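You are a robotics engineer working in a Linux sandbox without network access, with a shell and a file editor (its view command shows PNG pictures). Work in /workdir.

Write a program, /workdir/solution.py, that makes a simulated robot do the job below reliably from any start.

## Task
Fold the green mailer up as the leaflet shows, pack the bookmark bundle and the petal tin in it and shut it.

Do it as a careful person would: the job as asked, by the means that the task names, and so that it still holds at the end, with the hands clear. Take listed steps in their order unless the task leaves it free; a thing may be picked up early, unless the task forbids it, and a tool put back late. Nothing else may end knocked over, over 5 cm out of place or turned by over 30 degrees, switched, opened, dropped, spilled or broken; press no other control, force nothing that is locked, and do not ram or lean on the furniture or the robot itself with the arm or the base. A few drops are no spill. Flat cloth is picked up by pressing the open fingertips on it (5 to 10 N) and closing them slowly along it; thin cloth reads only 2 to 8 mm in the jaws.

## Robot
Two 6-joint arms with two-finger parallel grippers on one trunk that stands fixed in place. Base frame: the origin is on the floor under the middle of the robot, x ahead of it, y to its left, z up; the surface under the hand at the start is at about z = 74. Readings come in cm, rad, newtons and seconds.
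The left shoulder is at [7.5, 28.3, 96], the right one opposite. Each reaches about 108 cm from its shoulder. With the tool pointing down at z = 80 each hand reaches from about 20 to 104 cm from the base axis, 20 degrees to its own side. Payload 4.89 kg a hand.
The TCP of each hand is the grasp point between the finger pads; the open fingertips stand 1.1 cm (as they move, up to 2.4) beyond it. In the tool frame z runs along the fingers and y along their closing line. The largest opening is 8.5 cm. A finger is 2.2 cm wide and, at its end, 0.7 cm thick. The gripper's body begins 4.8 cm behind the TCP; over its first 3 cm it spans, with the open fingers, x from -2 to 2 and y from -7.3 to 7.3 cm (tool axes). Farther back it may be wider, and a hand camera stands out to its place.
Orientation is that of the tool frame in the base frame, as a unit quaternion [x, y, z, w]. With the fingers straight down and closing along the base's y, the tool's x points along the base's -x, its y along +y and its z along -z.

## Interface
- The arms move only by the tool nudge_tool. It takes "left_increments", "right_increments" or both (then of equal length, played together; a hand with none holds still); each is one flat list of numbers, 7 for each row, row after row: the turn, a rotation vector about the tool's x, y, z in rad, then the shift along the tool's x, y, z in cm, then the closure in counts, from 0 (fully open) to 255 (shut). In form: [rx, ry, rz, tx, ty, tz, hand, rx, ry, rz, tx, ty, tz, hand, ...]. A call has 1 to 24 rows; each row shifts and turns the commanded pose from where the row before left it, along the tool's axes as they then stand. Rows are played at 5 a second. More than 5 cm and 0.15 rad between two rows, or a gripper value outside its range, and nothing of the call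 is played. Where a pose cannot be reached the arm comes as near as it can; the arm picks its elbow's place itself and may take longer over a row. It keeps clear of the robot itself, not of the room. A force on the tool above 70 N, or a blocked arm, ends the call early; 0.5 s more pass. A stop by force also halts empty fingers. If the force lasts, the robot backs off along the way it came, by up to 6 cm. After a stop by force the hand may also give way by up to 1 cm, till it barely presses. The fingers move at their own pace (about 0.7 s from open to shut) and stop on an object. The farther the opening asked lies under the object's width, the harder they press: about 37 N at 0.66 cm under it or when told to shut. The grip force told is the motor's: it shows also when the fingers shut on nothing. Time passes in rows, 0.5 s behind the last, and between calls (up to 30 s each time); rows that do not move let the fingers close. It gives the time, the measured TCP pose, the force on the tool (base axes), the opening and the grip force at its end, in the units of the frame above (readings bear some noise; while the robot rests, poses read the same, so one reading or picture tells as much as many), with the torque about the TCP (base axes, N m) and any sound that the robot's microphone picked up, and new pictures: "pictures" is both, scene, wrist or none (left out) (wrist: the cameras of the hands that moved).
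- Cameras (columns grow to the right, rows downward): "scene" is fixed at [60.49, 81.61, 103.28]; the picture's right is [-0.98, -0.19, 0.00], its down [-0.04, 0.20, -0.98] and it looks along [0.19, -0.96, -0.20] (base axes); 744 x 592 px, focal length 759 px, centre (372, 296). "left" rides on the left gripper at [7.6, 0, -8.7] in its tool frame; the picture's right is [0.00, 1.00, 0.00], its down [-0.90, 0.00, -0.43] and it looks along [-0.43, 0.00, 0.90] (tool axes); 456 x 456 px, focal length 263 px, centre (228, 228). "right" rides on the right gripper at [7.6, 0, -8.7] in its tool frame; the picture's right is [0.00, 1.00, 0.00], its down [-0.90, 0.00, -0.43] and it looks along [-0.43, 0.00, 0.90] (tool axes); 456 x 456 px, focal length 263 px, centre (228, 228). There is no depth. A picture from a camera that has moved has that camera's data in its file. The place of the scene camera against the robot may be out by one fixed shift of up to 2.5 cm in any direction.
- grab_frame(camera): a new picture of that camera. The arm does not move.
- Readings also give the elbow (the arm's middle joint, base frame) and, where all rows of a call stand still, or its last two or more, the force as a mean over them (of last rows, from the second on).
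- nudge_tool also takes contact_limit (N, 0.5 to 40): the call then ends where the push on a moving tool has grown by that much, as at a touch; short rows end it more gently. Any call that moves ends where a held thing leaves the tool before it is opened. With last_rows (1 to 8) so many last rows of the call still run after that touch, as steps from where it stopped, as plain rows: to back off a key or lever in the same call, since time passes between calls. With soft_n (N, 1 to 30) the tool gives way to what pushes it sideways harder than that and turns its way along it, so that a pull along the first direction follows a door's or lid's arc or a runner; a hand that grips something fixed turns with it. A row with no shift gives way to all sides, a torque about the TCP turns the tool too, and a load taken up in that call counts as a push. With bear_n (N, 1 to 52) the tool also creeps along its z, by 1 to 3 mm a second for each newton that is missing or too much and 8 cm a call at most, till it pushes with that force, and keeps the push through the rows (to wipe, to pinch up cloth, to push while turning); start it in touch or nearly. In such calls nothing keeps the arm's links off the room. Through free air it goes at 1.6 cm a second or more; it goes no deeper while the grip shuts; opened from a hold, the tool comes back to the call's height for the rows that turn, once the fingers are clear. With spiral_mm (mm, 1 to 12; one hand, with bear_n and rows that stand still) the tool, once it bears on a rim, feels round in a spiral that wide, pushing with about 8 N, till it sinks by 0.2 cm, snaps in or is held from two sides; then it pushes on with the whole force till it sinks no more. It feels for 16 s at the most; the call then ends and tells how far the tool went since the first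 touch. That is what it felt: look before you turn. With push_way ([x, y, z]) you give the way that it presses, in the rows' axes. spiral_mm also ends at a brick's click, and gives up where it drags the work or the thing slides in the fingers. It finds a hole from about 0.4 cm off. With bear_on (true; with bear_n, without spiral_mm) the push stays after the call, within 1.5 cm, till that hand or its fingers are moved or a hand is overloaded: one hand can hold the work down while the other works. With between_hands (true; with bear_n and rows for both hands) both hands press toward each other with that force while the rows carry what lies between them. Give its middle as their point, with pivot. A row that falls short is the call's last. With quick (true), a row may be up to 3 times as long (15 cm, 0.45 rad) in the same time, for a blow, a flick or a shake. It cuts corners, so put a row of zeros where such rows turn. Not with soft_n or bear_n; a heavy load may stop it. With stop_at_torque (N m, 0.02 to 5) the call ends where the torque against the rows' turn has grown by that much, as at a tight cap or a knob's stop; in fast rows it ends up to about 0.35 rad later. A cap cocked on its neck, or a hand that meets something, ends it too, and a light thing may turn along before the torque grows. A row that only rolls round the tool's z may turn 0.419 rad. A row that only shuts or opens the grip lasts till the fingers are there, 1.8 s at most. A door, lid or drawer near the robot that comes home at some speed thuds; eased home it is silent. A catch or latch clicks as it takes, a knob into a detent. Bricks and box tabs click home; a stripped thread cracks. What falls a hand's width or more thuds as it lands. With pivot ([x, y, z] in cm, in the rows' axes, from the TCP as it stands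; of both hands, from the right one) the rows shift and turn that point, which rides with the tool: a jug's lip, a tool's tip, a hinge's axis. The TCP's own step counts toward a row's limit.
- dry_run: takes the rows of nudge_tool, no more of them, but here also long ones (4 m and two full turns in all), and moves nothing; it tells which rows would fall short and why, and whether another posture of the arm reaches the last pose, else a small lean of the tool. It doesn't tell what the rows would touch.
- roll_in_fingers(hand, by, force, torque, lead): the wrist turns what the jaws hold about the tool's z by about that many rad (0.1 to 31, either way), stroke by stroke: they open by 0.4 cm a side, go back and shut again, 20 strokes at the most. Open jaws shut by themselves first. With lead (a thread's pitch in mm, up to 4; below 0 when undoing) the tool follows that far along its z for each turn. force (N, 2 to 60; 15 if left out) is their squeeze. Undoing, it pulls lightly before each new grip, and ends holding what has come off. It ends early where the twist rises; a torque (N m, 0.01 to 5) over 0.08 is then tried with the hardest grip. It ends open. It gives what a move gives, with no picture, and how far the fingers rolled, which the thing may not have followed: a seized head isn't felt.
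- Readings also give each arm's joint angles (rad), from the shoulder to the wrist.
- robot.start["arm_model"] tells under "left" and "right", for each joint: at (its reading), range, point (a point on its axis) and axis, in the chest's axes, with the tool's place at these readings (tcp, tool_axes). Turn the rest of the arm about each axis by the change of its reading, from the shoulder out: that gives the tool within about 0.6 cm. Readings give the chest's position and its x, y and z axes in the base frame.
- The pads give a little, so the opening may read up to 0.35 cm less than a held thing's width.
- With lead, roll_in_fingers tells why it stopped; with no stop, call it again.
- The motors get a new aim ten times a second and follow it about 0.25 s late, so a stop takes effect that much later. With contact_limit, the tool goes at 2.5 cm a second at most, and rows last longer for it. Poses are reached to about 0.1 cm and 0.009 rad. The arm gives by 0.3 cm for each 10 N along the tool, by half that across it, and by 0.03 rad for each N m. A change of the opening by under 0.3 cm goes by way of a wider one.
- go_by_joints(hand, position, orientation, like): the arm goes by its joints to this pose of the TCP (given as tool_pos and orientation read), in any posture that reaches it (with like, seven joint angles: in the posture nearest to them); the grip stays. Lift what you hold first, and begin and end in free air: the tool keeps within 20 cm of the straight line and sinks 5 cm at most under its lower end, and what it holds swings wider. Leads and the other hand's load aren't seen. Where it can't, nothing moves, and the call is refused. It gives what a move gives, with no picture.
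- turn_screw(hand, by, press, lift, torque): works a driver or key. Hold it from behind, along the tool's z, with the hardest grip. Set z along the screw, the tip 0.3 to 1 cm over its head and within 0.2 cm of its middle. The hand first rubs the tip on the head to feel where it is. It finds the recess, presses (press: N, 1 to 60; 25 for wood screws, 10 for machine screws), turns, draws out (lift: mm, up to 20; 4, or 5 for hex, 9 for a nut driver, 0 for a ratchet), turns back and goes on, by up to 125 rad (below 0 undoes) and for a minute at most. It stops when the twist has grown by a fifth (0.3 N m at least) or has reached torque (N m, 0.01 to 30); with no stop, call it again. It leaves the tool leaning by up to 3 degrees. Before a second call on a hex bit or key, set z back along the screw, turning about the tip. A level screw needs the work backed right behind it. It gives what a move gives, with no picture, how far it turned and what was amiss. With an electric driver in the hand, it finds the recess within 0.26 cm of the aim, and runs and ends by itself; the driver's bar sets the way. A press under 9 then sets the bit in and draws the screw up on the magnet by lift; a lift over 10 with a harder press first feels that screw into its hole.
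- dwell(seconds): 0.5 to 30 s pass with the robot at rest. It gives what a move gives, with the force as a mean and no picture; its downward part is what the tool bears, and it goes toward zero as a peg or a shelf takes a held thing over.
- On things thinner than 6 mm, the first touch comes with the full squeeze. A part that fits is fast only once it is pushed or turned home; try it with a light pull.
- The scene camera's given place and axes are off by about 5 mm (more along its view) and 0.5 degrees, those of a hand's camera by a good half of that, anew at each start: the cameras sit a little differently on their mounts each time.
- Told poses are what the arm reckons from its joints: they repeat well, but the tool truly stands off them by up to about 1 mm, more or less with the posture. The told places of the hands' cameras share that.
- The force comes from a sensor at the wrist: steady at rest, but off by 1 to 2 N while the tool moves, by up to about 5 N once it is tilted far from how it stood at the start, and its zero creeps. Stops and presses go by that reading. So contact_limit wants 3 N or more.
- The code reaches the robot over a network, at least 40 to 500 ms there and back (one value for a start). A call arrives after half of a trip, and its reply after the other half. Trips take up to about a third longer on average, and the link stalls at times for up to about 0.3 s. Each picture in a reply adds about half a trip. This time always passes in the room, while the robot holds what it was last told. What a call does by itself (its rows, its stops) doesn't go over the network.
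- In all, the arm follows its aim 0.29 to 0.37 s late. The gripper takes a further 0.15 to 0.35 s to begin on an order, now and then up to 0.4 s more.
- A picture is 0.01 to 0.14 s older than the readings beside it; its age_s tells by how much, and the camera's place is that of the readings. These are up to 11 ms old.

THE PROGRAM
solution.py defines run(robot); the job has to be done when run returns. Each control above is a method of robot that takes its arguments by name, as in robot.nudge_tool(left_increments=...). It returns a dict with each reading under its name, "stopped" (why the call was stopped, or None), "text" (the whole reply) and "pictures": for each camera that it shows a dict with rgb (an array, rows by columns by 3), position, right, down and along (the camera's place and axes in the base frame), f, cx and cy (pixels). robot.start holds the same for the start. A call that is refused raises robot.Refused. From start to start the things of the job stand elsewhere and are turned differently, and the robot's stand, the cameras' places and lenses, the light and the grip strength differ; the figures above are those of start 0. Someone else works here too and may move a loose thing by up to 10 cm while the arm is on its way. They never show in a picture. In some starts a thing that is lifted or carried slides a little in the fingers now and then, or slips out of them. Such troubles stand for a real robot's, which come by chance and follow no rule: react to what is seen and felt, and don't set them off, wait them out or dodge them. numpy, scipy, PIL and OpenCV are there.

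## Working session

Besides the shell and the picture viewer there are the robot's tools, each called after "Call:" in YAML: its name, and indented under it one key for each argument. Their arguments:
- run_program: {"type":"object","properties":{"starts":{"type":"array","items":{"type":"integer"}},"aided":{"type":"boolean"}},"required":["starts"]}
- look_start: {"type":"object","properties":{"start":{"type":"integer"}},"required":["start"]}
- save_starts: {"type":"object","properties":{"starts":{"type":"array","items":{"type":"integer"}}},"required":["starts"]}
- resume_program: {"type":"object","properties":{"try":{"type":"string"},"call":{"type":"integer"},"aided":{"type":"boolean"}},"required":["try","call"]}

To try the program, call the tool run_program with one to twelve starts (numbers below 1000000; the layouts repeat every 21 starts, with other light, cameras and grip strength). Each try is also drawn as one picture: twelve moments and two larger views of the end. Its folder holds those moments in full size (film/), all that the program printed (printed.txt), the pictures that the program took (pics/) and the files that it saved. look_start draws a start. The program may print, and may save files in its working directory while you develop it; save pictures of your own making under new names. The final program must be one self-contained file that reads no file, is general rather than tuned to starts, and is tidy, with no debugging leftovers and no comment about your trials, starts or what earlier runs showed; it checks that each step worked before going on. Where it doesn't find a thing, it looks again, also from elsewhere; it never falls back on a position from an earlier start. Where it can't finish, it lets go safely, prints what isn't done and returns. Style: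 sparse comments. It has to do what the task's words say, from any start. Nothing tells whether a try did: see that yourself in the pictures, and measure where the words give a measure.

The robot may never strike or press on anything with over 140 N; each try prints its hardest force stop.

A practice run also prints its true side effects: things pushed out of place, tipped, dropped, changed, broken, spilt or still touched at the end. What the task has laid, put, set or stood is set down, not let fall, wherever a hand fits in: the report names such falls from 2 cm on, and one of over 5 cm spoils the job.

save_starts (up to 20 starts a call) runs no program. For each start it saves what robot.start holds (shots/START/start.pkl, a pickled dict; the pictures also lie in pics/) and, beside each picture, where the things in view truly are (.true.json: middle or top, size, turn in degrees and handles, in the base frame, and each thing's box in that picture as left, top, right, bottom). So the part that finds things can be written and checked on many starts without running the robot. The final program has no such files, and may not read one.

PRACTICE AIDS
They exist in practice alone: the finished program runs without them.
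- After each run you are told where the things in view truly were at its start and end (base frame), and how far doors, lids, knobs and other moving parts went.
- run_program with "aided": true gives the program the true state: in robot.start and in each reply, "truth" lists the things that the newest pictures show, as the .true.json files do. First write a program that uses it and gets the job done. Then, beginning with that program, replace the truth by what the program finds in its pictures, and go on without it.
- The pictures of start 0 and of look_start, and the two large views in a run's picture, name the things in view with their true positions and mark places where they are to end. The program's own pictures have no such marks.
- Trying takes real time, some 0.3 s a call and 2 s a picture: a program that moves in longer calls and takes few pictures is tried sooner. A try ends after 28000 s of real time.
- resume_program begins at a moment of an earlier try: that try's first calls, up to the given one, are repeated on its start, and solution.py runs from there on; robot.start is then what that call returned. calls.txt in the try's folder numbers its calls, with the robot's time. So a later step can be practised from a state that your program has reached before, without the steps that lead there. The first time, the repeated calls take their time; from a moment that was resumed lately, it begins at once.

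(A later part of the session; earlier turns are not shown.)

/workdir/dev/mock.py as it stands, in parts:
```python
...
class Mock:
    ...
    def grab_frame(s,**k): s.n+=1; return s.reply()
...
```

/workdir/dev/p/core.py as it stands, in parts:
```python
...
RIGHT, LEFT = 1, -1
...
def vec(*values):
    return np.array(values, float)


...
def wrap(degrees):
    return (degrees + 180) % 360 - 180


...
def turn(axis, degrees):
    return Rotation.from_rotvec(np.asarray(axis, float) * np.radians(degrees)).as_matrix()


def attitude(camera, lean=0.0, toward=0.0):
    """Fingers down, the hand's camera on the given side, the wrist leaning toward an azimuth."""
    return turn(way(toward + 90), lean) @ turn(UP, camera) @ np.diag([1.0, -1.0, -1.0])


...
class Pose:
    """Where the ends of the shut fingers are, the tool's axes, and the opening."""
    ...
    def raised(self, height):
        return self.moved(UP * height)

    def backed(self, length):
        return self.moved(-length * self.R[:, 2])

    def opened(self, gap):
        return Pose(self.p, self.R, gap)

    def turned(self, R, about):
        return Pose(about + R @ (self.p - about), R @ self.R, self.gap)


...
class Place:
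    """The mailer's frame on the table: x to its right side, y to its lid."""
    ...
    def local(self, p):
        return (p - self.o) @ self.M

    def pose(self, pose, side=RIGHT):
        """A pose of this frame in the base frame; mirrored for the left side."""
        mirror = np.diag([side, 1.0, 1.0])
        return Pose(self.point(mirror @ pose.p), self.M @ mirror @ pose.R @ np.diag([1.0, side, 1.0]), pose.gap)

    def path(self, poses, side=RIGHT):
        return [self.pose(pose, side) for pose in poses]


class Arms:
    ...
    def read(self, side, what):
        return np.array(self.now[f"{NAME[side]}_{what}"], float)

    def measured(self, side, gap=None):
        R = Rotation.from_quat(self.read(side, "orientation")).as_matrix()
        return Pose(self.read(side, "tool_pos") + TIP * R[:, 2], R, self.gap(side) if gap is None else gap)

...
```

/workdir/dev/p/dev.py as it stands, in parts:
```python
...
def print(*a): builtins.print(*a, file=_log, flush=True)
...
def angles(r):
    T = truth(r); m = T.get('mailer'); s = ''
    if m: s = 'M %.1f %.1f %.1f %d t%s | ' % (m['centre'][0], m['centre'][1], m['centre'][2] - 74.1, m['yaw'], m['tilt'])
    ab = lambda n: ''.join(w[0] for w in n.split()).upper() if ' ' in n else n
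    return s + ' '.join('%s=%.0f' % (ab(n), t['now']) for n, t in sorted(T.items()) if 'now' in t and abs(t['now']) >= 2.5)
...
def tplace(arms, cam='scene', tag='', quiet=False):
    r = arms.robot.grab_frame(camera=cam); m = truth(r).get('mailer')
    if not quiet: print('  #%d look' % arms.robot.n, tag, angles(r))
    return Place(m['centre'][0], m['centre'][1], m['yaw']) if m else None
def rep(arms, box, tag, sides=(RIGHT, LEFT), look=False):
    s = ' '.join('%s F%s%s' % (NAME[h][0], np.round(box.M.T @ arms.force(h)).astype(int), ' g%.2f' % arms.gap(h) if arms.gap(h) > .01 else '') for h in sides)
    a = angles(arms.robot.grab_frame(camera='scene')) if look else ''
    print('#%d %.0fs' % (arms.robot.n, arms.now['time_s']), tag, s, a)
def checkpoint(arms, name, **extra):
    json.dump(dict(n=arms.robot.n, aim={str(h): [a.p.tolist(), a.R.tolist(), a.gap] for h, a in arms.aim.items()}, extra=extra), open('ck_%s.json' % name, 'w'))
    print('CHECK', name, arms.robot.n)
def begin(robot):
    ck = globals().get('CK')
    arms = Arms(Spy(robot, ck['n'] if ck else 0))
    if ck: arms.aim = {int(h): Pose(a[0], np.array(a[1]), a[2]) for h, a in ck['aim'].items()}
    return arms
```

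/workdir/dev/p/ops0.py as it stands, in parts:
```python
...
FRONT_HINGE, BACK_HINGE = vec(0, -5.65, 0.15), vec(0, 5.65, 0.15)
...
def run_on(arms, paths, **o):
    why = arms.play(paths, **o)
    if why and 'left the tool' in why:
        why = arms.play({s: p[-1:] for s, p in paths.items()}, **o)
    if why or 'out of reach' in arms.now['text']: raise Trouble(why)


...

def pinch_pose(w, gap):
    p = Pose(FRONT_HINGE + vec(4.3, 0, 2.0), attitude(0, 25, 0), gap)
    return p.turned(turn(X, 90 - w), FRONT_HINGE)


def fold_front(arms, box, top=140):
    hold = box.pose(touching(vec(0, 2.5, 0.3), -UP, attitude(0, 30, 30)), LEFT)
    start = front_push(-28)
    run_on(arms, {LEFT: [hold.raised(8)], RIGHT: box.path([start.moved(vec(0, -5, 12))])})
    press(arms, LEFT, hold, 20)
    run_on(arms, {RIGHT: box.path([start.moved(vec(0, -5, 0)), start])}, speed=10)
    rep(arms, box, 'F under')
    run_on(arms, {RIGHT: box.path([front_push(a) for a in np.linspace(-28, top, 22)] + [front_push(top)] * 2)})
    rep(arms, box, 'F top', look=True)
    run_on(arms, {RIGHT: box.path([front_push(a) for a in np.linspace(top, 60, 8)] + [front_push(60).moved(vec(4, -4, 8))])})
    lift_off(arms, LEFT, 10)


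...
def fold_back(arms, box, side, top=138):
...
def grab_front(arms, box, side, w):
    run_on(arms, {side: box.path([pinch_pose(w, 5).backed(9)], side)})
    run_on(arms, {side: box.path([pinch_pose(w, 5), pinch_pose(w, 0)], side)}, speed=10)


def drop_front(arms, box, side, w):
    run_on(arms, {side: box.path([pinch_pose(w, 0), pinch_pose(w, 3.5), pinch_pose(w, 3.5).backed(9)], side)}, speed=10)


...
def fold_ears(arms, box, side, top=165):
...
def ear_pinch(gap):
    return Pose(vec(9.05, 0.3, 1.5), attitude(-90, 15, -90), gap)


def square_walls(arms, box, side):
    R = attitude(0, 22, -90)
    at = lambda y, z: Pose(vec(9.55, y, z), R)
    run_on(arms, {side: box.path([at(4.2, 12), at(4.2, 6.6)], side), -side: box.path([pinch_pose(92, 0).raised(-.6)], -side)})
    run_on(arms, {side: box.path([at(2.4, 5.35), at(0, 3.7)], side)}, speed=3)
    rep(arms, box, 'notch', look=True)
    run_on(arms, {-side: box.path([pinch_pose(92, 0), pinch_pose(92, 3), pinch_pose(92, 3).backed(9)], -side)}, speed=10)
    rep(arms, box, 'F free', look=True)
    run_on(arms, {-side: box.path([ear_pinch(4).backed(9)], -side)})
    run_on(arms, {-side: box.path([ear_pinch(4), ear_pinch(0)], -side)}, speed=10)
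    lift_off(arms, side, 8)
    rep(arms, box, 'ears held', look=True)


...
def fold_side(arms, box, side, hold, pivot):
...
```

```bash
cd /workdir/dev; python3 - <<'EOF'
s=open('p/ops0.py').read()
s=s.replace('''def pinch_pose(w, gap):
    p = Pose(FRONT_HINGE + vec(4.3, 0, 2.0), attitude(0, 25, 0), gap)
    return p.turned(turn(X, 90 - w), FRONT_HINGE)
''','''def pinch_pose(w, gap):
    p = Pose(FRONT_HINGE + vec(4.3, 0, 2.0), attitude(0, 25, 0), gap)
    return p.turned(turn(X, 90 - w), FRONT_HINGE)


def tow_pose(w, gap):
    return Pose(FRONT_HINGE + vec(0, 0, 1.5), attitude(0), gap).turned(turn(X, 90 - w), FRONT_HINGE)


def tow(arms, box, side, goal, w):
    run_on(arms, {side: box.path([tow_pose(w, 5).backed(9)])})
    run_on(arms, {side: box.path([tow_pose(w, 5), tow_pose(w, 0)])}, speed=10)
    a, b = box.o[:2], goal.o[:2]
    way_ = [Place(*(a + t * (b - a)), box.yaw + t * wrap(goal.yaw - box.yaw)) for t in np.linspace(0, 1, 13)]
    run_on(arms, {side: [p.pose(tow_pose(w, 0)) for p in way_]}, speed=10, swing=.1)
    run_on(arms, {side: goal.path([tow_pose(w, 3.5), tow_pose(w, 3.5).backed(9)])}, speed=10)
''')
open('p/ops0.py','w').write(s)
EOF
cat > ../tmp/e.py <<'EOF'


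def home(arms, *sides):
    run_on(arms, {s: [arms.aim[s].raised(max(0, 92 - arms.aim[s].p[2])), Pose(vec(48, -42 * s, 98), attitude(180), arms.aim[s].gap)] for s in sides}, speed=24, swing=.14)


def see(arms, guess):
    box = tplace(arms)
    return guess if arms.robot.r.__class__.__name__ == 'Mock' or box is None else box


def run(robot):
    arms = begin(robot)
    try:
        box = tplace(arms)
        home(arms, RIGHT)
        goal = Place(69, 0, 150)
        tow(arms, box, LEFT, goal, 68)
        box = see(arms, goal)
        checkpoint(arms, 'C')
        fold_back(arms, box, RIGHT)
        home(arms, RIGHT)
        box = see(arms, goal)
        checkpoint(arms, 'B')
        goal = Place(69.5, 0, -90)
        tow(arms, box, LEFT, goal, 62)
        home(arms, LEFT)
        box = see(arms, goal)
        checkpoint(arms, 'T')
        grab_front(arms, box, RIGHT, 65)
        fold_ears(arms, box, LEFT)
        drop_front(arms, box, RIGHT, 75)
        home(arms, RIGHT, LEFT)
        box = see(arms, goal)
        grab_front(arms, box, LEFT, 72)
        fold_ears(arms, box, RIGHT)
        box = see(arms, goal)
        checkpoint(arms, 'E2')
        square_walls(arms, box, RIGHT)
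        box = see(arms, goal)
        checkpoint(arms, 'SQ')
        fold_side(arms, box, RIGHT, ear_pinch(0), 21.5)
        checkpoint(arms, 'S1')
    except Trouble as t:
        print('TROUBLE', t)
EOF
./mk "core dev ops0" tmp/e.py 015 F; python3 mock.py 66.3 -4.2 -74
```

```text
resume 015_start4 15
  call 28 left+right 8 rows: low -2.6
  call 29 right 16 rows: low -0.4
  call 31 right 10 rows: hands 3.8
  call 33 right 13 rows: hands 3.8
  call 34 left 8 rows: low 0.3
  call 53 left 22 rows: hands 3.5
  call 55 left 11 rows: hands 3.5
  call 67 right 22 rows: hands 3.5
  call 69 right 11 rows: hands 3.5
calls 96 time 170
```

Call:
resume_program:
  try: "015_start4"
  call: 15
  aided: true

```text
start 4: the program ran to its end; ended at 217 s after 82 calls; force stops 0; side effects: gift mailer left front ear is still touched; gift mailer left back ear is still touched; gift mailer right side is still touched; gift mailer right inner is still touched; picture: runs/019_start4/film.png
truly, at the start (base frame, cm): green mailer middle [71.0, -3.9, 74.1], turned -75.0 degrees; bookmark bundle middle [91.1, 27.3, 74.8], turned -129.0 degrees; green mailer inside top [71.4, -3.8, 74.3], turned -75.0 degrees; petal tin middle [95.1, -18.8, 74.9], turned -4.0 degrees; green mailer right front ear middle [65.9, -17.2, 74.1], turned to -0.0 degrees (shut 90.0, open 0.0); green mailer front wall middle [62.7, -6.2, 74.1], turned to 0.0 degrees (shut 90.0, open 0.0); green mailer right outer wall middle [74.2, -15.8, 74.1], turned to -0.0 degrees (shut 90.0, open 0.0); green mailer right wall top middle [75.0, -18.9, 74.1], turned to 0.0 degrees (shut 90.0, open 0.0); green mailer right inner wall middle [75.9, -21.9, 74.1], turned to 0.0 degrees (shut 90.0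, open 0.0); green mailer right back ear middle [82.1, -12.8, 74.1], turned to 0.0 degrees (shut 90.0, open 0.0); green mailer left front ear middle [59.8, 4.9, 74.1], turned to -0.0 degrees (shut 90.0, open 0.0); green mailer back wall middle [79.2, -1.7, 74.1], turned to -0.0 degrees (shut 90.0, open 0.0); green mailer left inner wall middle [66.1, 14.1, 74.1], turned to 0.0 degrees (shut 90.0, open 0.0); green mailer left outer wall middle [67.7, 7.9, 74.1], turned to -0.0 degrees (shut 90.0, open 0.0); green mailer left wall top middle [66.9, 11.0, 74.1], turned to 0.0 degrees (shut 90.0, open 0.0); green mailer left back ear middle [76.1, 9.3, 74.1], turned to 0.0 degrees (shut 90.0, open 0.0)
truly, at the end (base frame, cm): green mailer middle [69.7, -0.2, 74.2], turned -90.0 degrees; bookmark bundle middle [91.1, 27.3, 74.8], turned -129.0 degrees; green mailer inside top [70.1, -0.2, 74.3], turned -90.0 degrees; petal tin middle [95.1, -18.8, 74.9], turned -4.0 degrees; green mailer right inner wall middle [69.6, -8.9, 77.3], turned to 110.7 degrees (shut 90.0, open 0.0); green mailer right outer wall middle [69.6, -9.5, 77.1], turned to 90.0 degrees (shut 90.0, open 0.0); green mailer right wall top middle [69.6, -9.2, 80.1], turned to 69.4 degrees (shut 90.0, open 0.0); green mailer right front ear middle [66.5, -9.2, 76.9], turned to 89.6 degrees (shut 90.0, open 0.0); green mailer left front ear middle [66.6, 8.8, 76.9], turned to 90.2 degrees (shut 90.0, open 0.0); green mailer left back ear middle [72.8, 8.8, 76.9], turned to 90.1 degrees (shut 90.0, open 0.0); green mailer right back ear middle [72.8, -9.2, 76.9], turned to 89.6 degrees (shut 90.0, open 0.0); green mailer left outer wall middle [69.7, 12.1, 74.2], turned to 0.9 degrees (shut 90.0, open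 0.0); green mailer left wall top middle [69.7, 15.3, 74.2], turned to 0.4 degrees (shut 90.0, open 0.0); green mailer left lid wing middle [75.2, 10.1, 85.5], turned to 0.1 degrees (shut 90.0, open 0.0); green mailer right lid wing middle [75.2, -10.5, 85.5], turned to 0.2 degrees (shut 90.0, open 0.0); green mailer front wall middle [64.1, -0.2, 77.0], turned to 91.3 degrees (shut 90.0, open 0.0)
truly, parts that move: green mailer right front ear turns from 90 (shut) to 0 (open) degrees: -0 at the start, -1.2 to 165.8 on the way, 89.6 at the end; green mailer front wall turns from 90 (shut) to 0 (open) degrees: 0 at the start, 0 to 92.2 on the way, 91.3 at the end; green mailer right outer wall turns from 90 (shut) to 0 (open) degrees: -0 at the start, -0 to 90 on the way, 90 at the end; green mailer right wall top turns from 90 (shut) to 0 (open) degrees: 0 at the start, 0 to 71.5 on the way, 69.4 at the end; green mailer right inner wall turns from 90 (shut) to 0 (open) degrees: 0 at the start, 0 to 110.7 on the way, 110.7 at the end; green mailer right back ear turns from 90 (shut) to 0 (open) degrees: 0 at the start, -3.2 to 160.9 on the way, 89.6 at the end; green mailer left front ear turns from 90 (shut) to 0 (open) degrees: -0 at the start, -1.2 to 163.8 on the way, 90.2 at the end; green mailer back wall turns from 90 (shut) to 0 (open) degrees: -0 at the start, -0 to 136.5 on the way, 91.4 at the end
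```

```bash
cd /workdir; dev/last 260
```

```text
 #16 look M 66.3 -4.2 0.1 -74 t0 | FW=71
 #24 look M 69.1 0.0 0.1 150 t0 | FW=68
CHECK C 24
#30 67s B 90 r F[-4 2 -2] l F[10 1 29] M 69.1 0.0 0.0 150 t0 | BW=86 FW=54 lid=8
#32 70s B top r F[-1 10 3] l F[9 0 28] M 69.2 0.0 0.0 150 t0 | BW=136 FW=53 LBE=-3 RBE=-3
 #37 look M 69.2 0.0 0.0 150 t0 | BW=66 FW=55
CHECK B 37
 #44 look M 69.6 -0.1 0.0 -90 t0 | 
CHECK T 44
#50 120s ear r F[0 1 8] g0.26 l F[0 0 2] M 69.7 -0.2 0.0 -90 t0 | BW=59 FW=82 LBE=163
#54 132s ear r F[0 2 8] g0.26 l F[0 2 0] M 69.7 -0.2 0.1 -90 t0 | BW=58 FW=82 LBE=85 LFE=164
 #58 look M 69.6 -0.2 0.0 -90 t0 | LFE=85
#64 160s ear r F[3 1 -2] l F[-2 2 8] g0.26 M 69.8 -0.2 0.1 -90 t0 | BW=59 FW=82 LBE=85 LFE=85 RBE=161
#68 172s ear r F[1 2 -1] l F[0 -1 12] g0.26 M 69.7 -0.2 0.1 -90 t0 | BW=58 FW=82 LBE=85 LFE=85 RBE=84 RFE=166
 #70 look M 69.7 -0.2 0.1 -90 t0 | BW=58 FW=82 LBE=85 LFE=85 RBE=84 RFE=86
CHECK E2 70
#73 182s notch r F[2 8 6] l F[-1 -3 10] g0.33 M 69.7 -0.2 0.0 -91 t0 | BW=91 FW=92 LBE=85 LFE=85 RBE=84 RFE=87
#75 185s F free r F[3 4 6] l F[-1 0 0] g3.00 M 69.6 -0.2 0.0 -91 t0 | BW=91 FW=92 LBE=85 LFE=85 RBE=84 RFE=87
#79 193s ears held r F[3 1 -2] l F[0 0 1] g0.33 M 69.6 -0.2 0.1 -90 t0 | BW=91 FW=92 LBE=90 LFE=90 RBE=84 RFE=86
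 #80 look M 69.6 -0.2 0.1 -90 t0 | BW=91 FW=92 LBE=90 LFE=90 RBE=84 RFE=86
CHECK SQ 80
#82 197s lifted r F[1 1 -2] l F[0 1 0] g0.33 M 69.6 -0.1 1.9 -90 t5 | BW=91 FW=92 LBE=90 LFE=90
#86 204s flap r F[2 2 -4] l F[-1 -1 10] g0.33 M 69.7 -0.2 0.1 -90 t0 | FW=92 LBE=91 LFE=91 RFE=89 RIW=6 ROW=86 RWT=6
CHECK up1 86
#88 208s roll 90 r F[1 2 1] g5.97 l F[-1 -1 11] g0.33 M 69.7 -0.2 0.0 -90 t0 | FW=92 LBE=91 LFE=91 RBE=90 RFE=90 RIW=16 ROW=90 RWT=69
#90 210s roll 135 r F[0 0 2] g4.32 l F[-1 -1 11] g0.33 M 69.7 -0.2 0.0 -90 t0 | FW=92 LBE=90 LFE=90 RBE=90 RFE=90 RIW=61 ROW=90 RWT=72
 #91 NOTE stopped in row 5 (right hand): the held thing left the tool; the commanded pose is now the measured one
#93 213s roll 165 r F[-1 1 1] g2.28 l F[1 0 1] g0.26 M 69.7 -0.2 0.0 -90 t0 | FW=91 LBE=90 LFE=90 RBE=89 RFE=90 RIW=93 ROW=89 RWT=70
#95 215s roll 180 r F[1 0 2] g0.96 l F[0 0 2] g0.26 M 69.7 -0.2 0.0 -90 t0 | FW=91 LBE=90 LFE=90 RBE=90 RFE=90 RIW=111 ROW=90 RWT=70
#97 217s squeezed r F[1 0 3] g0.92 l F[0 1 1] g0.26 M 69.7 -0.2 0.1 -90 t0 | FW=91 LBE=90 LFE=90 RBE=90 RFE=90 RIW=111 ROW=90 RWT=69
CHECK S1 97
```

View /workdir/runs/019_start4/film.png

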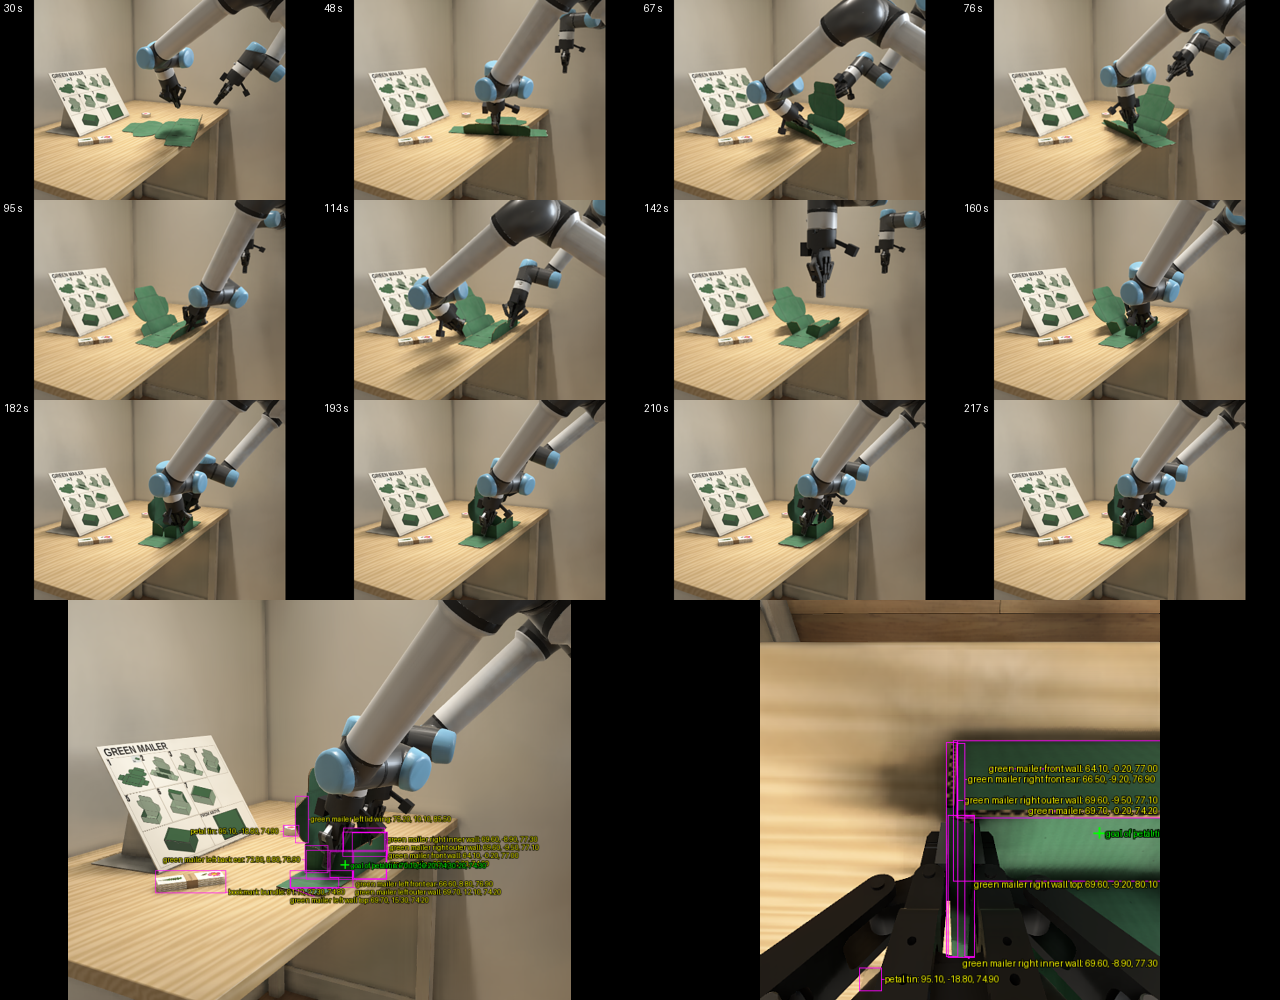

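```bash
cd /workdir/dev; cat >> p/ops0.py <<'EOF'


def home(arms, *sides):
    run_on(arms, {s: [arms.aim[s].raised(max(0, 92 - arms.aim[s].p[2])), Pose(vec(48, -42 * s, 98), attitude(180), arms.aim[s].gap)] for s in sides}, speed=24, swing=.14)


def see(arms, guess):
    box = tplace(arms)
    return guess if arms.robot.r.__class__.__name__ == 'Mock' or box is None else box
EOF
cat > ../tmp/e.py <<'EOF'


def run(robot):
    arms = begin(robot)
    try:
        box = Place(69.7, -0.2, -90)
        def both(tag):
            rep(arms, box, tag)
            print('    ', angles(arms.robot.grab_frame(camera='right')))
        a = arms.aim[RIGHT]
        run_on(arms, {RIGHT: [a.raised(-.6)] * 2}, speed=2)
        both('down .6')
        run_on(arms, {RIGHT: [a] * 2}, speed=2)
        run_on(arms, {LEFT: [arms.aim[LEFT].opened(3)] * 3})
        both('left open')
        run_on(arms, {RIGHT: [a.raised(-.8)] * 2}, speed=2)
        both('down .8')
        run_on(arms, {RIGHT: [a.opened(2.5)] * 3}, speed=2)
        both('open')
        checkpoint(arms, 'S1b')
    except Trouble as t:
        print('TROUBLE', t)
EOF
./mk "core dev ops0" tmp/e.py 019 S1
```

```text
resume 019_start4 97
```

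Call:
resume_program:
  try: "019_start4"
  call: 97
  aided: true

```text
start 4: the program ran to its end; ended at 224 s after 9 calls; force stops 0; side effects: gift mailer right side is still touched; gift mailer right inner is still touched; picture: runs/020_start4/film.png
truly, at the start (base frame, cm): green mailer middle [71.0, -3.9, 74.1], turned -75.0 degrees; bookmark bundle middle [91.1, 27.3, 74.8], turned -129.0 degrees; green mailer inside top [71.4, -3.8, 74.3], turned -75.0 degrees; petal tin middle [95.1, -18.8, 74.9], turned -4.0 degrees; green mailer right front ear middle [65.9, -17.2, 74.1], turned to -0.0 degrees (shut 90.0, open 0.0); green mailer front wall middle [62.7, -6.2, 74.1], turned to 0.0 degrees (shut 90.0, open 0.0); green mailer right outer wall middle [74.2, -15.8, 74.1], turned to -0.0 degrees (shut 90.0, open 0.0); green mailer right wall top middle [75.0, -18.9, 74.1], turned to 0.0 degrees (shut 90.0, open 0.0); green mailer right inner wall middle [75.9, -21.9, 74.1], turned to 0.0 degrees (shut 90.0, open 0.0); green mailer right back ear middle [82.1, -12.8, 74.1], turned to 0.0 degrees (shut 90.0, open 0.0); green mailer left front ear middle [59.8, 4.9, 74.1], turned to -0.0 degrees (shut 90.0, open 0.0); green mailer back wall middle [79.2, -1.7, 74.1], turned to -0.0 degrees (shut 90.0, open 0.0); green mailer left inner wall middle [66.1, 14.1, 74.1], turned to 0.0 degrees (shut 90.0, open 0.0); green mailer left outer wall middle [67.7, 7.9, 74.1], turned to -0.0 degrees (shut 90.0, open 0.0); green mailer left wall top middle [66.9, 11.0, 74.1], turned to 0.0 degrees (shut 90.0, open 0.0); green mailer left back ear middle [76.1, 9.3, 74.1], turned to 0.0 degrees (shut 90.0, open 0.0)
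truly, at the end (base frame, cm): green mailer middle [69.5, -0.9, 74.3], turned -89.0 degrees; bookmark bundle middle [91.1, 27.3, 74.8], turned -129.0 degrees; green mailer inside top [69.9, -0.9, 74.5], turned -89.0 degrees; petal tin middle [95.1, -18.8, 74.9], turned -4.0 degrees; green mailer right inner wall middle [69.7, -8.8, 77.8], turned to 101.2 degrees (shut 90.0, open 0.0); green mailer right outer wall middle [69.7, -10.3, 77.3], turned to 88.8 degrees (shut 90.0, open 0.0); green mailer right front ear middle [66.2, -10.0, 77.5], turned to 89.3 degrees (shut 90.0, open 0.0); green mailer right wall top middle [69.7, -10.0, 80.4], turned to 60.4 degrees (shut 90.0, open 0.0); green mailer left front ear middle [65.9, 8.3, 77.4], turned to 84.8 degrees (shut 90.0, open 0.0); green mailer left back ear middle [73.0, 8.4, 77.3], turned to 84.7 degrees (shut 90.0, open 0.0); green mailer left outer wall middle [69.4, 11.3, 74.2], turned to 0.4 degrees (shut 90.0, open 0.0); green mailer right back ear middle [73.2, -9.9, 77.4], turned to 89.3 degrees (shut 90.0, open 0.0); green mailer left wall top middle [69.3, 14.5, 74.2], turned to 0.4 degrees (shut 90.0, open 0.0); green mailer left inner wall middle [69.3, 17.7, 74.3], turned to 0.2 degrees (shut 90.0, open 0.0); green mailer front wall middle [63.5, -1.0, 77.2], turned to 82.4 degrees (shut 90.0, open 0.0); green mailer left lid wing middle [76.7, 9.6, 85.4], turned to 0.1 degrees (shut 90.0, open 0.0)
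truly, parts that move: green mailer right front ear turns from 90 (shut) to 0 (open) degrees: -0 at the start, -1.2 to 165.8 on the way, 89.3 at the end; green mailer front wall turns from 90 (shut) to 0 (open) degrees: 0 at the start, 0 to 92.2 on the way, 82.4 at the end; green mailer right outer wall turns from 90 (shut) to 0 (open) degrees: -0 at the start, -0 to 90.1 on the way, 88.8 at the end; green mailer right wall top turns from 90 (shut) to 0 (open) degrees: 0 at the start, 0 to 71.5 on the way, 60.4 at the end; green mailer right inner wall turns from 90 (shut) to 0 (open) degrees: 0 at the start, 0 to 110.7 on the way, 101.2 at the end; green mailer right back ear turns from 90 (shut) to 0 (open) degrees: 0 at the start, -3.2 to 160.9 on the way, 89.3 at the end; green mailer left front ear turns from 90 (shut) to 0 (open) degrees: -0 at the start, -1.2 to 163.8 on the way, 84.8 at the end; green mailer back wall turns from 90 (shut) to 0 (open) degrees: -0 at the start, -0 to 136.5 on the way, 91.4 at the end
```

```bash
cd /workdir; dev/last 260; ls runs/020*/pics | tail
```

```text
#98 218s down .6 r F[2 -2 15] g0.92 l F[0 1 0] g0.26 
 M 69.7 -0.2 0.0 -90 t0 | FW=91 LBE=90 LFE=90 RBE=90 RFE=90 RIW=111 ROW=90 RWT=69
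#101 221s left open r F[1 1 4] g0.92 l F[0 1 1] g3.00 
 M 69.6 -0.2 0.1 -90 t0 | FW=91 LBE=85 LFE=85 RBE=90 RFE=90 RIW=111 ROW=90 RWT=69
#103 223s down .8 r F[3 -3 19] g0.92 l F[0 1 1] g3.00 
 M 69.6 -0.2 0.0 -90 t0 | FW=91 LBE=85 LFE=85 RBE=90 RFE=90 RIW=111 ROW=90 RWT=69
#105 224s open r F[1 0 0] g2.57 l F[0 1 1] g3.00 
 M 69.5 -0.9 0.2 -89 t1 | FW=82 LBE=85 LFE=85 RBE=89 RFE=89 RIW=101 ROW=89 RWT=60
CHECK S1b 106
126_scene.json
126_scene.png
128_right.json
128_right.png
131_right.json
131_right.png
133_right.json
133_right.png
135_right.json
135_right.png
```

```bash
cd /workdir/dev; sed -i 's/pinch_pose(92, /pinch_pose(88, /g; s/at(2.4, 5.35), at(0, 3.7)/at(2.4, 5.35), at(0, 4.1)/' p/ops0.py
cat > ../tmp/e.py <<'EOF'


def run(robot):
    arms = begin(robot)
    try:
        box = Place(69.7, -0.2, -90)
        square_walls(arms, box, RIGHT)
        box = see(arms, box)
        checkpoint(arms, 'SQ')
        fold_side(arms, box, RIGHT, ear_pinch(0), 21.5)
        checkpoint(arms, 'S1')
        a = arms.aim[RIGHT]
        run_on(arms, {RIGHT: [a.opened(3)] * 3 + [a.opened(3).raised(6)]}, speed=10)
        rep(arms, box, 'open', look=True)
        top = Pose(vec(8.9, 0, 6.1), attitude(-90, 0, 0))
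        run_on(arms, {RIGHT: box.path([top.raised(1.5)] * 4)}, speed=10)
        for d in (0, .4, .8):
            run_on(arms, {RIGHT: box.path([top.raised(-d)] * 2)}, speed=2)
            rep(arms, box, 'press', look=True)
        run_on(arms, {RIGHT: box.path([top.raised(3)])}, speed=5)
        rep(arms, box, 'off', look=True)
        checkpoint(arms, 'P1')
    except Trouble as t:
        print('TROUBLE', t)
EOF
./mk "core dev ops0" tmp/e.py 019 E2
```

```text
resume 019_start4 70
```

Call:
resume_program:
  try: "019_start4"
  call: 70
  aided: true

```text
start 4: the program ran to its end; ended at 219 s after 27 calls; force stops 0; side effects: gift mailer left front ear is still touched; gift mailer right side is still touched; gift mailer right inner is still touched; picture: runs/021_start4/film.png
truly, at the start (base frame, cm): green mailer middle [71.0, -3.9, 74.1], turned -75.0 degrees; bookmark bundle middle [91.1, 27.3, 74.8], turned -129.0 degrees; green mailer inside top [71.4, -3.8, 74.3], turned -75.0 degrees; petal tin middle [95.1, -18.8, 74.9], turned -4.0 degrees; green mailer right front ear middle [65.9, -17.2, 74.1], turned to -0.0 degrees (shut 90.0, open 0.0); green mailer front wall middle [62.7, -6.2, 74.1], turned to 0.0 degrees (shut 90.0, open 0.0); green mailer right outer wall middle [74.2, -15.8, 74.1], turned to -0.0 degrees (shut 90.0, open 0.0); green mailer right wall top middle [75.0, -18.9, 74.1], turned to 0.0 degrees (shut 90.0, open 0.0); green mailer right inner wall middle [75.9, -21.9, 74.1], turned to 0.0 degrees (shut 90.0, open 0.0); green mailer right back ear middle [82.1, -12.8, 74.1], turned to 0.0 degrees (shut 90.0, open 0.0); green mailer left front ear middle [59.8, 4.9, 74.1], turned to -0.0 degrees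 (shut 90.0, open 0.0); green mailer back wall middle [79.2, -1.7, 74.1], turned to -0.0 degrees (shut 90.0, open 0.0); green mailer left inner wall middle [66.1, 14.1, 74.1], turned to 0.0 degrees (shut 90.0, open 0.0); green mailer left outer wall middle [67.7, 7.9, 74.1], turned to -0.0 degrees (shut 90.0, open 0.0); green mailer left wall top middle [66.9, 11.0, 74.1], turned to 0.0 degrees (shut 90.0, open 0.0); green mailer left back ear middle [76.1, 9.3, 74.1], turned to 0.0 degrees (shut 90.0, open 0.0)
truly, at the end (base frame, cm): green mailer middle [69.4, -0.6, 74.3], turned -91.0 degrees; bookmark bundle middle [91.1, 27.3, 74.8], turned -129.0 degrees; green mailer inside top [69.8, -0.6, 74.4], turned -91.0 degrees; petal tin middle [95.1, -18.8, 74.9], turned -4.0 degrees; green mailer right inner wall middle [69.2, -7.5, 78.9], turned to 108.8 degrees (shut 90.0, open 0.0); green mailer right wall top middle [69.2, -9.8, 80.5], turned to 22.7 degrees (shut 90.0, open 0.0); green mailer left front ear middle [66.5, 8.6, 76.8], turned to 87.5 degrees (shut 90.0, open 0.0); green mailer right outer wall middle [69.2, -10.0, 77.3], turned to 89.4 degrees (shut 90.0, open 0.0); green mailer right front ear middle [66.1, -9.5, 77.1], turned to 89.5 degrees (shut 90.0, open 0.0); green mailer left outer wall middle [69.7, 11.6, 74.1], turned to 0.9 degrees (shut 90.0, open 0.0); green mailer left back ear middle [74.2, 8.5, 77.7], turned to 84.6 degrees (shut 90.0, open 0.0); green mailer right back ear middle [73.8, -9.7, 78.0], turned to 89.2 degrees (shut 90.0, open 0.0); green mailer left wall top middle [69.7, 14.8, 74.2], turned to -0.0 degrees (shut 90.0, open 0.0); green mailer front wall middle [63.8, -0.5, 77.1], turned to 91.8 degrees (shut 90.0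, open 0.0); green mailer left inner wall middle [69.8, 18.0, 74.2], turned to -0.0 degrees (shut 90.0, open 0.0); green mailer back wall middle [76.3, -0.8, 76.9], turned to 64.2 degrees (shut 90.0, open 0.0)
truly, parts that move: green mailer right front ear turns from 90 (shut) to 0 (open) degrees: -0 at the start, -1.2 to 165.8 on the way, 89.5 at the end; green mailer front wall turns from 90 (shut) to 0 (open) degrees: 0 at the start, 0 to 92.4 on the way, 91.8 at the end; green mailer right outer wall turns from 90 (shut) to 0 (open) degrees: -0 at the start, -0 to 90.6 on the way, 89.4 at the end; green mailer right wall top turns from 90 (shut) to 0 (open) degrees: 0 at the start, 0 to 56.9 on the way, 22.7 at the end; green mailer right inner wall turns from 90 (shut) to 0 (open) degrees: 0 at the start, 0 to 110.3 on the way, 108.8 at the end; green mailer right back ear turns from 90 (shut) to 0 (open) degrees: 0 at the start, -3.2 to 160.9 on the way, 89.2 at the end; green mailer left front ear turns from 90 (shut) to 0 (open) degrees: -0 at the start, -1.2 to 163.8 on the way, 87.5 at the end; green mailer back wall turns from 90 (shut) to 0 (open) degrees: -0 at the start, -0 to 136.5 on the way, 64.2 at the end
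```

```bash
cd /workdir; dev/last 260
```

```text
#73 182s notch r F[2 6 3] l F[-1 -2 11] g0.33 M 69.8 -0.3 0.1 -90 t0 | BW=66 FW=88 LBE=85 LFE=85 RBE=84 RFE=87
#75 185s F free r F[3 2 0] l F[0 0 0] g3.00 M 69.5 -0.3 0.0 -91 t0 | BW=65 FW=91 LBE=85 LFE=85 RBE=84 RFE=87
#79 193s ears held r F[3 1 -2] l F[0 0 1] g0.26 M 69.5 -0.2 0.1 -91 t0 | BW=64 FW=91 LBE=85 LFE=89 RBE=84 RFE=86
 #80 look M 69.5 -0.3 0.1 -91 t0 | BW=64 FW=91 LBE=85 LFE=89 RBE=84 RFE=86
CHECK SQ 80
#82 198s lifted r F[0 2 -2] l F[0 0 1] g0.26 M 69.3 -0.2 1.4 -91 t7 | BW=64 FW=85 LBE=85 LFE=90 LOW=5
#86 204s flap r F[2 1 -4] l F[0 2 8] g0.33 M 69.3 -0.2 0.1 -92 t0 | BW=64 FW=92 LBE=85 LFE=91 RBE=88 RFE=89 RIW=5 ROW=87 RWT=6
CHECK up1 86
#88 208s roll 90 r F[2 2 1] g5.97 l F[0 1 8] g0.33 M 69.3 -0.2 0.0 -92 t0 | BW=64 FW=92 LBE=85 LFE=91 RBE=100 RFE=90 RIW=29 ROW=90 RWT=57
#90 211s roll 135 r F[0 -2 11] g4.49 l F[-1 1 8] g0.26 M 69.3 -0.3 0.0 -92 t0 | BW=63 FW=92 LBE=85 LFE=90 RBE=93 RFE=95 RIW=97 ROW=91 RWT=29
#92 213s roll 165 r F[-10 -4 24] g3.83 l F[1 2 7] g0.26 M 69.4 -0.4 0.0 -91 t0 | BW=64 FW=92 LBE=85 LFE=89 RBE=90 RFE=90 RIW=110 ROW=90 RWT=24
#94 215s roll 180 r F[-16 -4 29] g3.80 l F[3 3 7] g0.33 M 69.4 -0.6 0.0 -91 t0 | BW=64 FW=92 LBE=85 LFE=87 RBE=90 RFE=90 RIW=110 ROW=90 RWT=24
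#96 216s squeezed r F[-16 -3 30] g3.76 l F[3 3 7] g0.33 M 69.4 -0.6 0.0 -91 t0 | BW=64 FW=92 LBE=85 LFE=87 RBE=90 RFE=90 RIW=110 ROW=90 RWT=25
CHECK S1 96
 #97 NOTE right hand out of reach, approached as far as the arm can: row 1 (row 1: the arm can't take that pose from this posture; short by 0.0 cm and 0.07 rad)
TROUBLE None
```

```bash
cd /workdir/dev; cat > ../tmp/e.py <<'EOF'


def run(robot):
    arms = begin(robot)
    try:
        box = Place(69.5, -0.9, -89)
        a = arms.aim[RIGHT]
        run_on(arms, {RIGHT: [a.opened(4)] * 2 + [a.opened(4).raised(8)], LEFT: [arms.aim[LEFT].backed(10)]}, speed=10)
        box = tplace(arms)
        top = Pose(vec(8.8, 0, 6.4), attitude(-90, 8, -90))
        run_on(arms, {RIGHT: box.path([top.raised(1.5)] * 4)}, speed=10)
        for d in (0, .3, .6, .9, 1.3):
            run_on(arms, {RIGHT: box.path([top.raised(-d)] * 2)}, speed=2)
            rep(arms, box, 'press %.1f z=%.2f' % (d, arms.measured(RIGHT).p[2] - 74), look=True)
        run_on(arms, {RIGHT: box.path([top.raised(6)])}, speed=5)
        rep(arms, box, 'off', look=True)
        print(angles(arms.robot.grab_frame(camera='right')))
        checkpoint(arms, 'P1')
    except Trouble as t:
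        print('TROUBLE', t)
EOF
./mk "core dev ops0" tmp/e.py 020 S1b
```

```text
resume 020_start4 106
```

Call:
resume_program:
  try: "020_start4"
  call: 106
  aided: true

```text
start 4: the program ran to its end; ended at 237 s after 16 calls; force stops 0; side effects: none; picture: runs/022_start4/film.png
truly, at the start (base frame, cm): green mailer middle [71.0, -3.9, 74.1], turned -75.0 degrees; bookmark bundle middle [91.1, 27.3, 74.8], turned -129.0 degrees; green mailer inside top [71.4, -3.8, 74.3], turned -75.0 degrees; petal tin middle [95.1, -18.8, 74.9], turned -4.0 degrees; green mailer right front ear middle [65.9, -17.2, 74.1], turned to -0.0 degrees (shut 90.0, open 0.0); green mailer front wall middle [62.7, -6.2, 74.1], turned to 0.0 degrees (shut 90.0, open 0.0); green mailer right outer wall middle [74.2, -15.8, 74.1], turned to -0.0 degrees (shut 90.0, open 0.0); green mailer right wall top middle [75.0, -18.9, 74.1], turned to 0.0 degrees (shut 90.0, open 0.0); green mailer right inner wall middle [75.9, -21.9, 74.1], turned to 0.0 degrees (shut 90.0, open 0.0); green mailer right back ear middle [82.1, -12.8, 74.1], turned to 0.0 degrees (shut 90.0, open 0.0); green mailer left front ear middle [59.8, 4.9, 74.1], turned to -0.0 degrees (shut 90.0, open 0.0); green mailer back wall middle [79.2, -1.7, 74.1], turned to -0.0 degrees (shut 90.0, open 0.0); green mailer left inner wall middle [66.1, 14.1, 74.1], turned to 0.0 degrees (shut 90.0, open 0.0); green mailer left outer wall middle [67.7, 7.9, 74.1], turned to -0.0 degrees (shut 90.0, open 0.0); green mailer left wall top middle [66.9, 11.0, 74.1], turned to 0.0 degrees (shut 90.0, open 0.0); green mailer left back ear middle [76.1, 9.3, 74.1], turned to 0.0 degrees (shut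 90.0, open 0.0)
truly, at the end (base frame, cm): green mailer middle [54.3, -2.8, 79.4], turned -72.0 degrees; bookmark bundle middle [91.1, 27.3, 74.8], turned -129.0 degrees; green mailer inside top [54.6, -2.7, 79.1], turned -72.0 degrees; petal tin middle [95.1, -18.8, 74.9], turned -4.0 degrees; green mailer right inner wall middle [63.3, -10.8, 81.8], turned to 65.0 degrees (shut 90.0, open 0.0); green mailer right front ear middle [58.8, -11.0, 84.5], turned to 85.6 degrees (shut 90.0, open 0.0); green mailer right wall top middle [62.7, -13.7, 81.2], turned to 36.9 degrees (shut 90.0, open 0.0); green mailer right outer wall middle [59.8, -12.7, 80.2], turned to 51.9 degrees (shut 90.0, open 0.0); green mailer right back ear middle [61.8, -10.1, 76.6], turned to 83.5 degrees (shut 90.0, open 0.0); green mailer front wall middle [54.5, -2.8, 86.5], turned to 72.2 degrees (shut 90.0, open 0.0); green mailer left lid wing middle [63.9, 11.2, 74.2], turned to 0.7 degrees (shut 90.0, open 0.0); green mailer left front ear middle [53.1, 6.5, 84.5], turned to 84.3 degrees (shut 90.0, open 0.0); green mailer lid middle [67.1, 1.3, 74.2], turned to -0.0 degrees (shut 90.0, open 0.0); green mailer left back ear middle [56.1, 7.5, 76.6], turned to 84.1 degrees (shut 90.0, open 0.0); green mailer right lid wing middle [70.3, -8.5, 74.2], turned to 0.2 degrees (shut 90.0, open 0.0); green mailer tuck flap middle [74.7, 3.8, 74.2], turned to 0.6 degrees (shut 90.0, open 0.0)
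truly, parts that move: green mailer right front ear turns from 90 (shut) to 0 (open) degrees: -0 at the start, -0 to 89.6 on the way, 85.6 at the end; green mailer front wall turns from 90 (shut) to 0 (open) degrees: 0 at the start, 0 to 91.3 on the way, 72.2 at the end; green mailer right outer wall turns from 90 (shut) to 0 (open) degrees: -0 at the start, -0 to 90.1 on the way, 51.9 at the end; green mailer right wall top turns from 90 (shut) to 0 (open) degrees: 0 at the start, 0 to 69.4 on the way, 36.9 at the end; green mailer right inner wall turns from 90 (shut) to 0 (open) degrees: 0 at the start, 0 to 110.7 on the way, 65 at the end; green mailer right back ear turns from 90 (shut) to 0 (open) degrees: 0 at the start, 0 to 83.5 on the way, 83.5 at the end; green mailer left front ear turns from 90 (shut) to 0 (open) degrees: -0 at the start, -0 to 90.2 on the way, 84.3 at the end; green mailer back wall turns from 90 (shut) to 0 (open) degrees: -0 at the start, -0 to 90.5 on the way, 68.7 at the end
```

```bash
cd /workdir; dev/last 260
```

```text
 #108 look M 65.0 -1.8 5.4 -85 t58 | BW=78 FW=78 LBE=84 LFE=85 LOW=3 RFE=88 RIW=82 ROW=86 RWT=45
#111 230s press 0.0 z=6.43 r F[1 0 0] l F[0 0 0] g3.00 M 54.4 -2.9 5.2 -71 t68 | BW=69 FW=72 LBE=84 LFE=84 RBE=84 RFE=86 RIW=65 ROW=52 RWT=32
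#113 231s press 0.3 z=6.12 r F[1 0 0] l F[0 0 0] g3.00 M 54.3 -2.9 5.2 -71 t68 | BW=69 FW=72 LBE=84 LFE=84 RBE=84 RFE=86 RIW=65 ROW=52 RWT=33
#115 232s press 0.6 z=5.81 r F[2 0 0] l F[0 0 0] g3.00 M 54.3 -2.9 5.2 -72 t68 | BW=69 FW=72 LBE=84 LFE=84 RBE=84 RFE=86 RIW=65 ROW=52 RWT=34
#117 234s press 0.9 z=5.52 r F[1 1 1] l F[0 0 0] g3.00 M 54.4 -2.8 5.3 -72 t68 | BW=69 FW=72 LBE=84 LFE=84 RBE=84 RFE=86 RIW=65 ROW=52 RWT=36
#119 235s press 1.3 z=5.14 r F[1 0 1] l F[0 0 0] g3.00 M 54.4 -2.8 5.3 -72 t69 | BW=69 FW=72 LBE=84 LFE=84 RBE=84 RFE=86 RIW=65 ROW=52 RWT=37
#121 237s off r F[2 0 -1] l F[0 1 1] g3.00 M 54.3 -2.8 5.3 -72 t69 | FW=72 LBE=84 LFE=84 RBE=84 RFE=86 RIW=65 ROW=52 RWT=37
M 54.3 -2.8 5.3 -72 t69 | FW=72 LBE=84 LFE=84 RBE=84 RFE=86 RIW=65 ROW=52 RWT=37
CHECK P1 122
```

```bash
cd /workdir/dev; cat > ../tmp/e.py <<'EOF'


def run(robot):
    arms = begin(robot)
    try:
        box = Place(69.7, -0.2, -90)
        a = arms.aim[RIGHT]
        print(box.local(a.p))
        seat = lambda z, g=1.2: box.pose(Pose(vec(box.local(a.p)[0], 1.5, z), attitude(-90, 30, -90), g))
        def both(tag):
            rep(arms, box, tag + ' z=%.2f' % (arms.measured(RIGHT).p[2] - 74))
            print('    ', angles(arms.robot.grab_frame(camera='right')))
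        run_on(arms, {RIGHT: [a.opened(1.2)] * 3 + [seat(2.4)]}, speed=6, swing=.08)
        both('leaned')
        for z in (1.9, 1.5, 1.1):
            run_on(arms, {RIGHT: [seat(z)] * 2}, speed=2)
            both('seat %.1f' % z)
        run_on(arms, {RIGHT: [seat(2.2)] * 2}, speed=4)
        run_on(arms, {LEFT: [arms.aim[LEFT].opened(3)] * 3})
        both('left open')
        for z in (1.5, 1.1, .8):
            run_on(arms, {RIGHT: [seat(z)] * 2}, speed=2)
            both('seat %.1f' % z)
        run_on(arms, {RIGHT: [seat(.8, 0)] * 3}, speed=2)
        both('squeezed')
        checkpoint(arms, 'S1c')
    except Trouble as t:
        print('TROUBLE', t)
EOF
./mk "core dev ops0" tmp/e.py 019 S1
```

```text
resume 019_start4 97
```

Call:
resume_program:
  try: "019_start4"
  call: 97
  aided: true

```text
start 4: the program ran to its end; ended at 237 s after 19 calls; force stops 0; side effects: gift mailer is still touched; gift mailer right side is still touched; gift mailer right inner is still touched; picture: runs/023_start4/film.png
truly, at the start (base frame, cm): green mailer middle [71.0, -3.9, 74.1], turned -75.0 degrees; bookmark bundle middle [91.1, 27.3, 74.8], turned -129.0 degrees; green mailer inside top [71.4, -3.8, 74.3], turned -75.0 degrees; petal tin middle [95.1, -18.8, 74.9], turned -4.0 degrees; green mailer right front ear middle [65.9, -17.2, 74.1], turned to -0.0 degrees (shut 90.0, open 0.0); green mailer front wall middle [62.7, -6.2, 74.1], turned to 0.0 degrees (shut 90.0, open 0.0); green mailer right outer wall middle [74.2, -15.8, 74.1], turned to -0.0 degrees (shut 90.0, open 0.0); green mailer right wall top middle [75.0, -18.9, 74.1], turned to 0.0 degrees (shut 90.0, open 0.0); green mailer right inner wall middle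 [75.9, -21.9, 74.1], turned to 0.0 degrees (shut 90.0, open 0.0); green mailer right back ear middle [82.1, -12.8, 74.1], turned to 0.0 degrees (shut 90.0, open 0.0); green mailer left front ear middle [59.8, 4.9, 74.1], turned to -0.0 degrees (shut 90.0, open 0.0); green mailer back wall middle [79.2, -1.7, 74.1], turned to -0.0 degrees (shut 90.0, open 0.0); green mailer left inner wall middle [66.1, 14.1, 74.1], turned to 0.0 degrees (shut 90.0, open 0.0); green mailer left outer wall middle [67.7, 7.9, 74.1], turned to -0.0 degrees (shut 90.0, open 0.0); green mailer left wall top middle [66.9, 11.0, 74.1], turned to 0.0 degrees (shut 90.0, open 0.0); green mailer left back ear middle [76.1, 9.3, 74.1], turned to 0.0 degrees (shut 90.0, open 0.0)
truly, at the end (base frame, cm): green mailer middle [69.9, -0.2, 74.2], turned -90.0 degrees; bookmark bundle middle [91.1, 27.3, 74.8], turned -129.0 degrees; petal tin middle [95.1, -18.8, 74.9], turned -4.0 degrees; green mailer right outer wall middle [70.0, -9.5, 77.1], turned to 90.3 degrees (shut 90.0, open 0.0); green mailer right inner wall middle [70.0, -8.9, 77.4], turned to 116.7 degrees (shut 90.0, open 0.0); green mailer left front ear middle [66.3, 9.0, 77.2], turned to 84.8 degrees (shut 90.0, open 0.0); green mailer right wall top middle [70.0, -9.2, 80.1], turned to 63.0 degrees (shut 90.0, open 0.0); green mailer right front ear middle [66.4, -9.2, 77.2], turned to 89.8 degrees (shut 90.0, open 0.0); green mailer left back ear middle [73.5, 9.1, 77.2], turned to 84.6 degrees (shut 90.0, open 0.0); green mailer left outer wall middle [69.9, 12.1, 74.2], turned to 0.4 degrees (shut 90.0, open 0.0); green mailer left wall top middle [69.9, 15.3, 74.2], turned to 0.4 degrees (shut 90.0, open 0.0); green mailer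 left inner wall middle [69.8, 18.5, 74.2], turned to 0.2 degrees (shut 90.0, open 0.0); green mailer front wall middle [63.9, -0.2, 77.0], turned to 81.9 degrees (shut 90.0, open 0.0); green mailer back wall middle [76.0, -0.2, 77.0], turned to 81.9 degrees (shut 90.0, open 0.0); green mailer left lid wing middle [77.1, 10.2, 85.4], turned to 0.1 degrees (shut 90.0, open 0.0); green mailer right lid wing middle [77.2, -10.5, 85.4], turned to 0.2 degrees (shut 90.0, open 0.0)
truly, parts that move: green mailer right front ear turns from 90 (shut) to 0 (open) degrees: -0 at the start, -0 to 89.8 on the way, 89.8 at the end; green mailer front wall turns from 90 (shut) to 0 (open) degrees: 0 at the start, 0 to 91.3 on the way, 81.9 at the end; green mailer right outer wall turns from 90 (shut) to 0 (open) degrees: -0 at the start, -0 to 90.3 on the way, 90.3 at the end; green mailer right wall top turns from 90 (shut) to 0 (open) degrees: 0 at the start, 0 to 69.4 on the way, 63 at the end; green mailer right inner wall turns from 90 (shut) to 0 (open) degrees: 0 at the start, 0 to 116.8 on the way, 116.7 at the end; green mailer right back ear turns from 90 (shut) to 0 (open) degrees: 0 at the start, 0 to 0 on the way, 0 at the end; green mailer left front ear turns from 90 (shut) to 0 (open) degrees: -0 at the start, -0 to 90.2 on the way, 84.8 at the end; green mailer back wall turns from 90 (shut) to 0 (open) degrees: -0 at the start, -0 to 90.5 on the way, 81.9 at the end
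```

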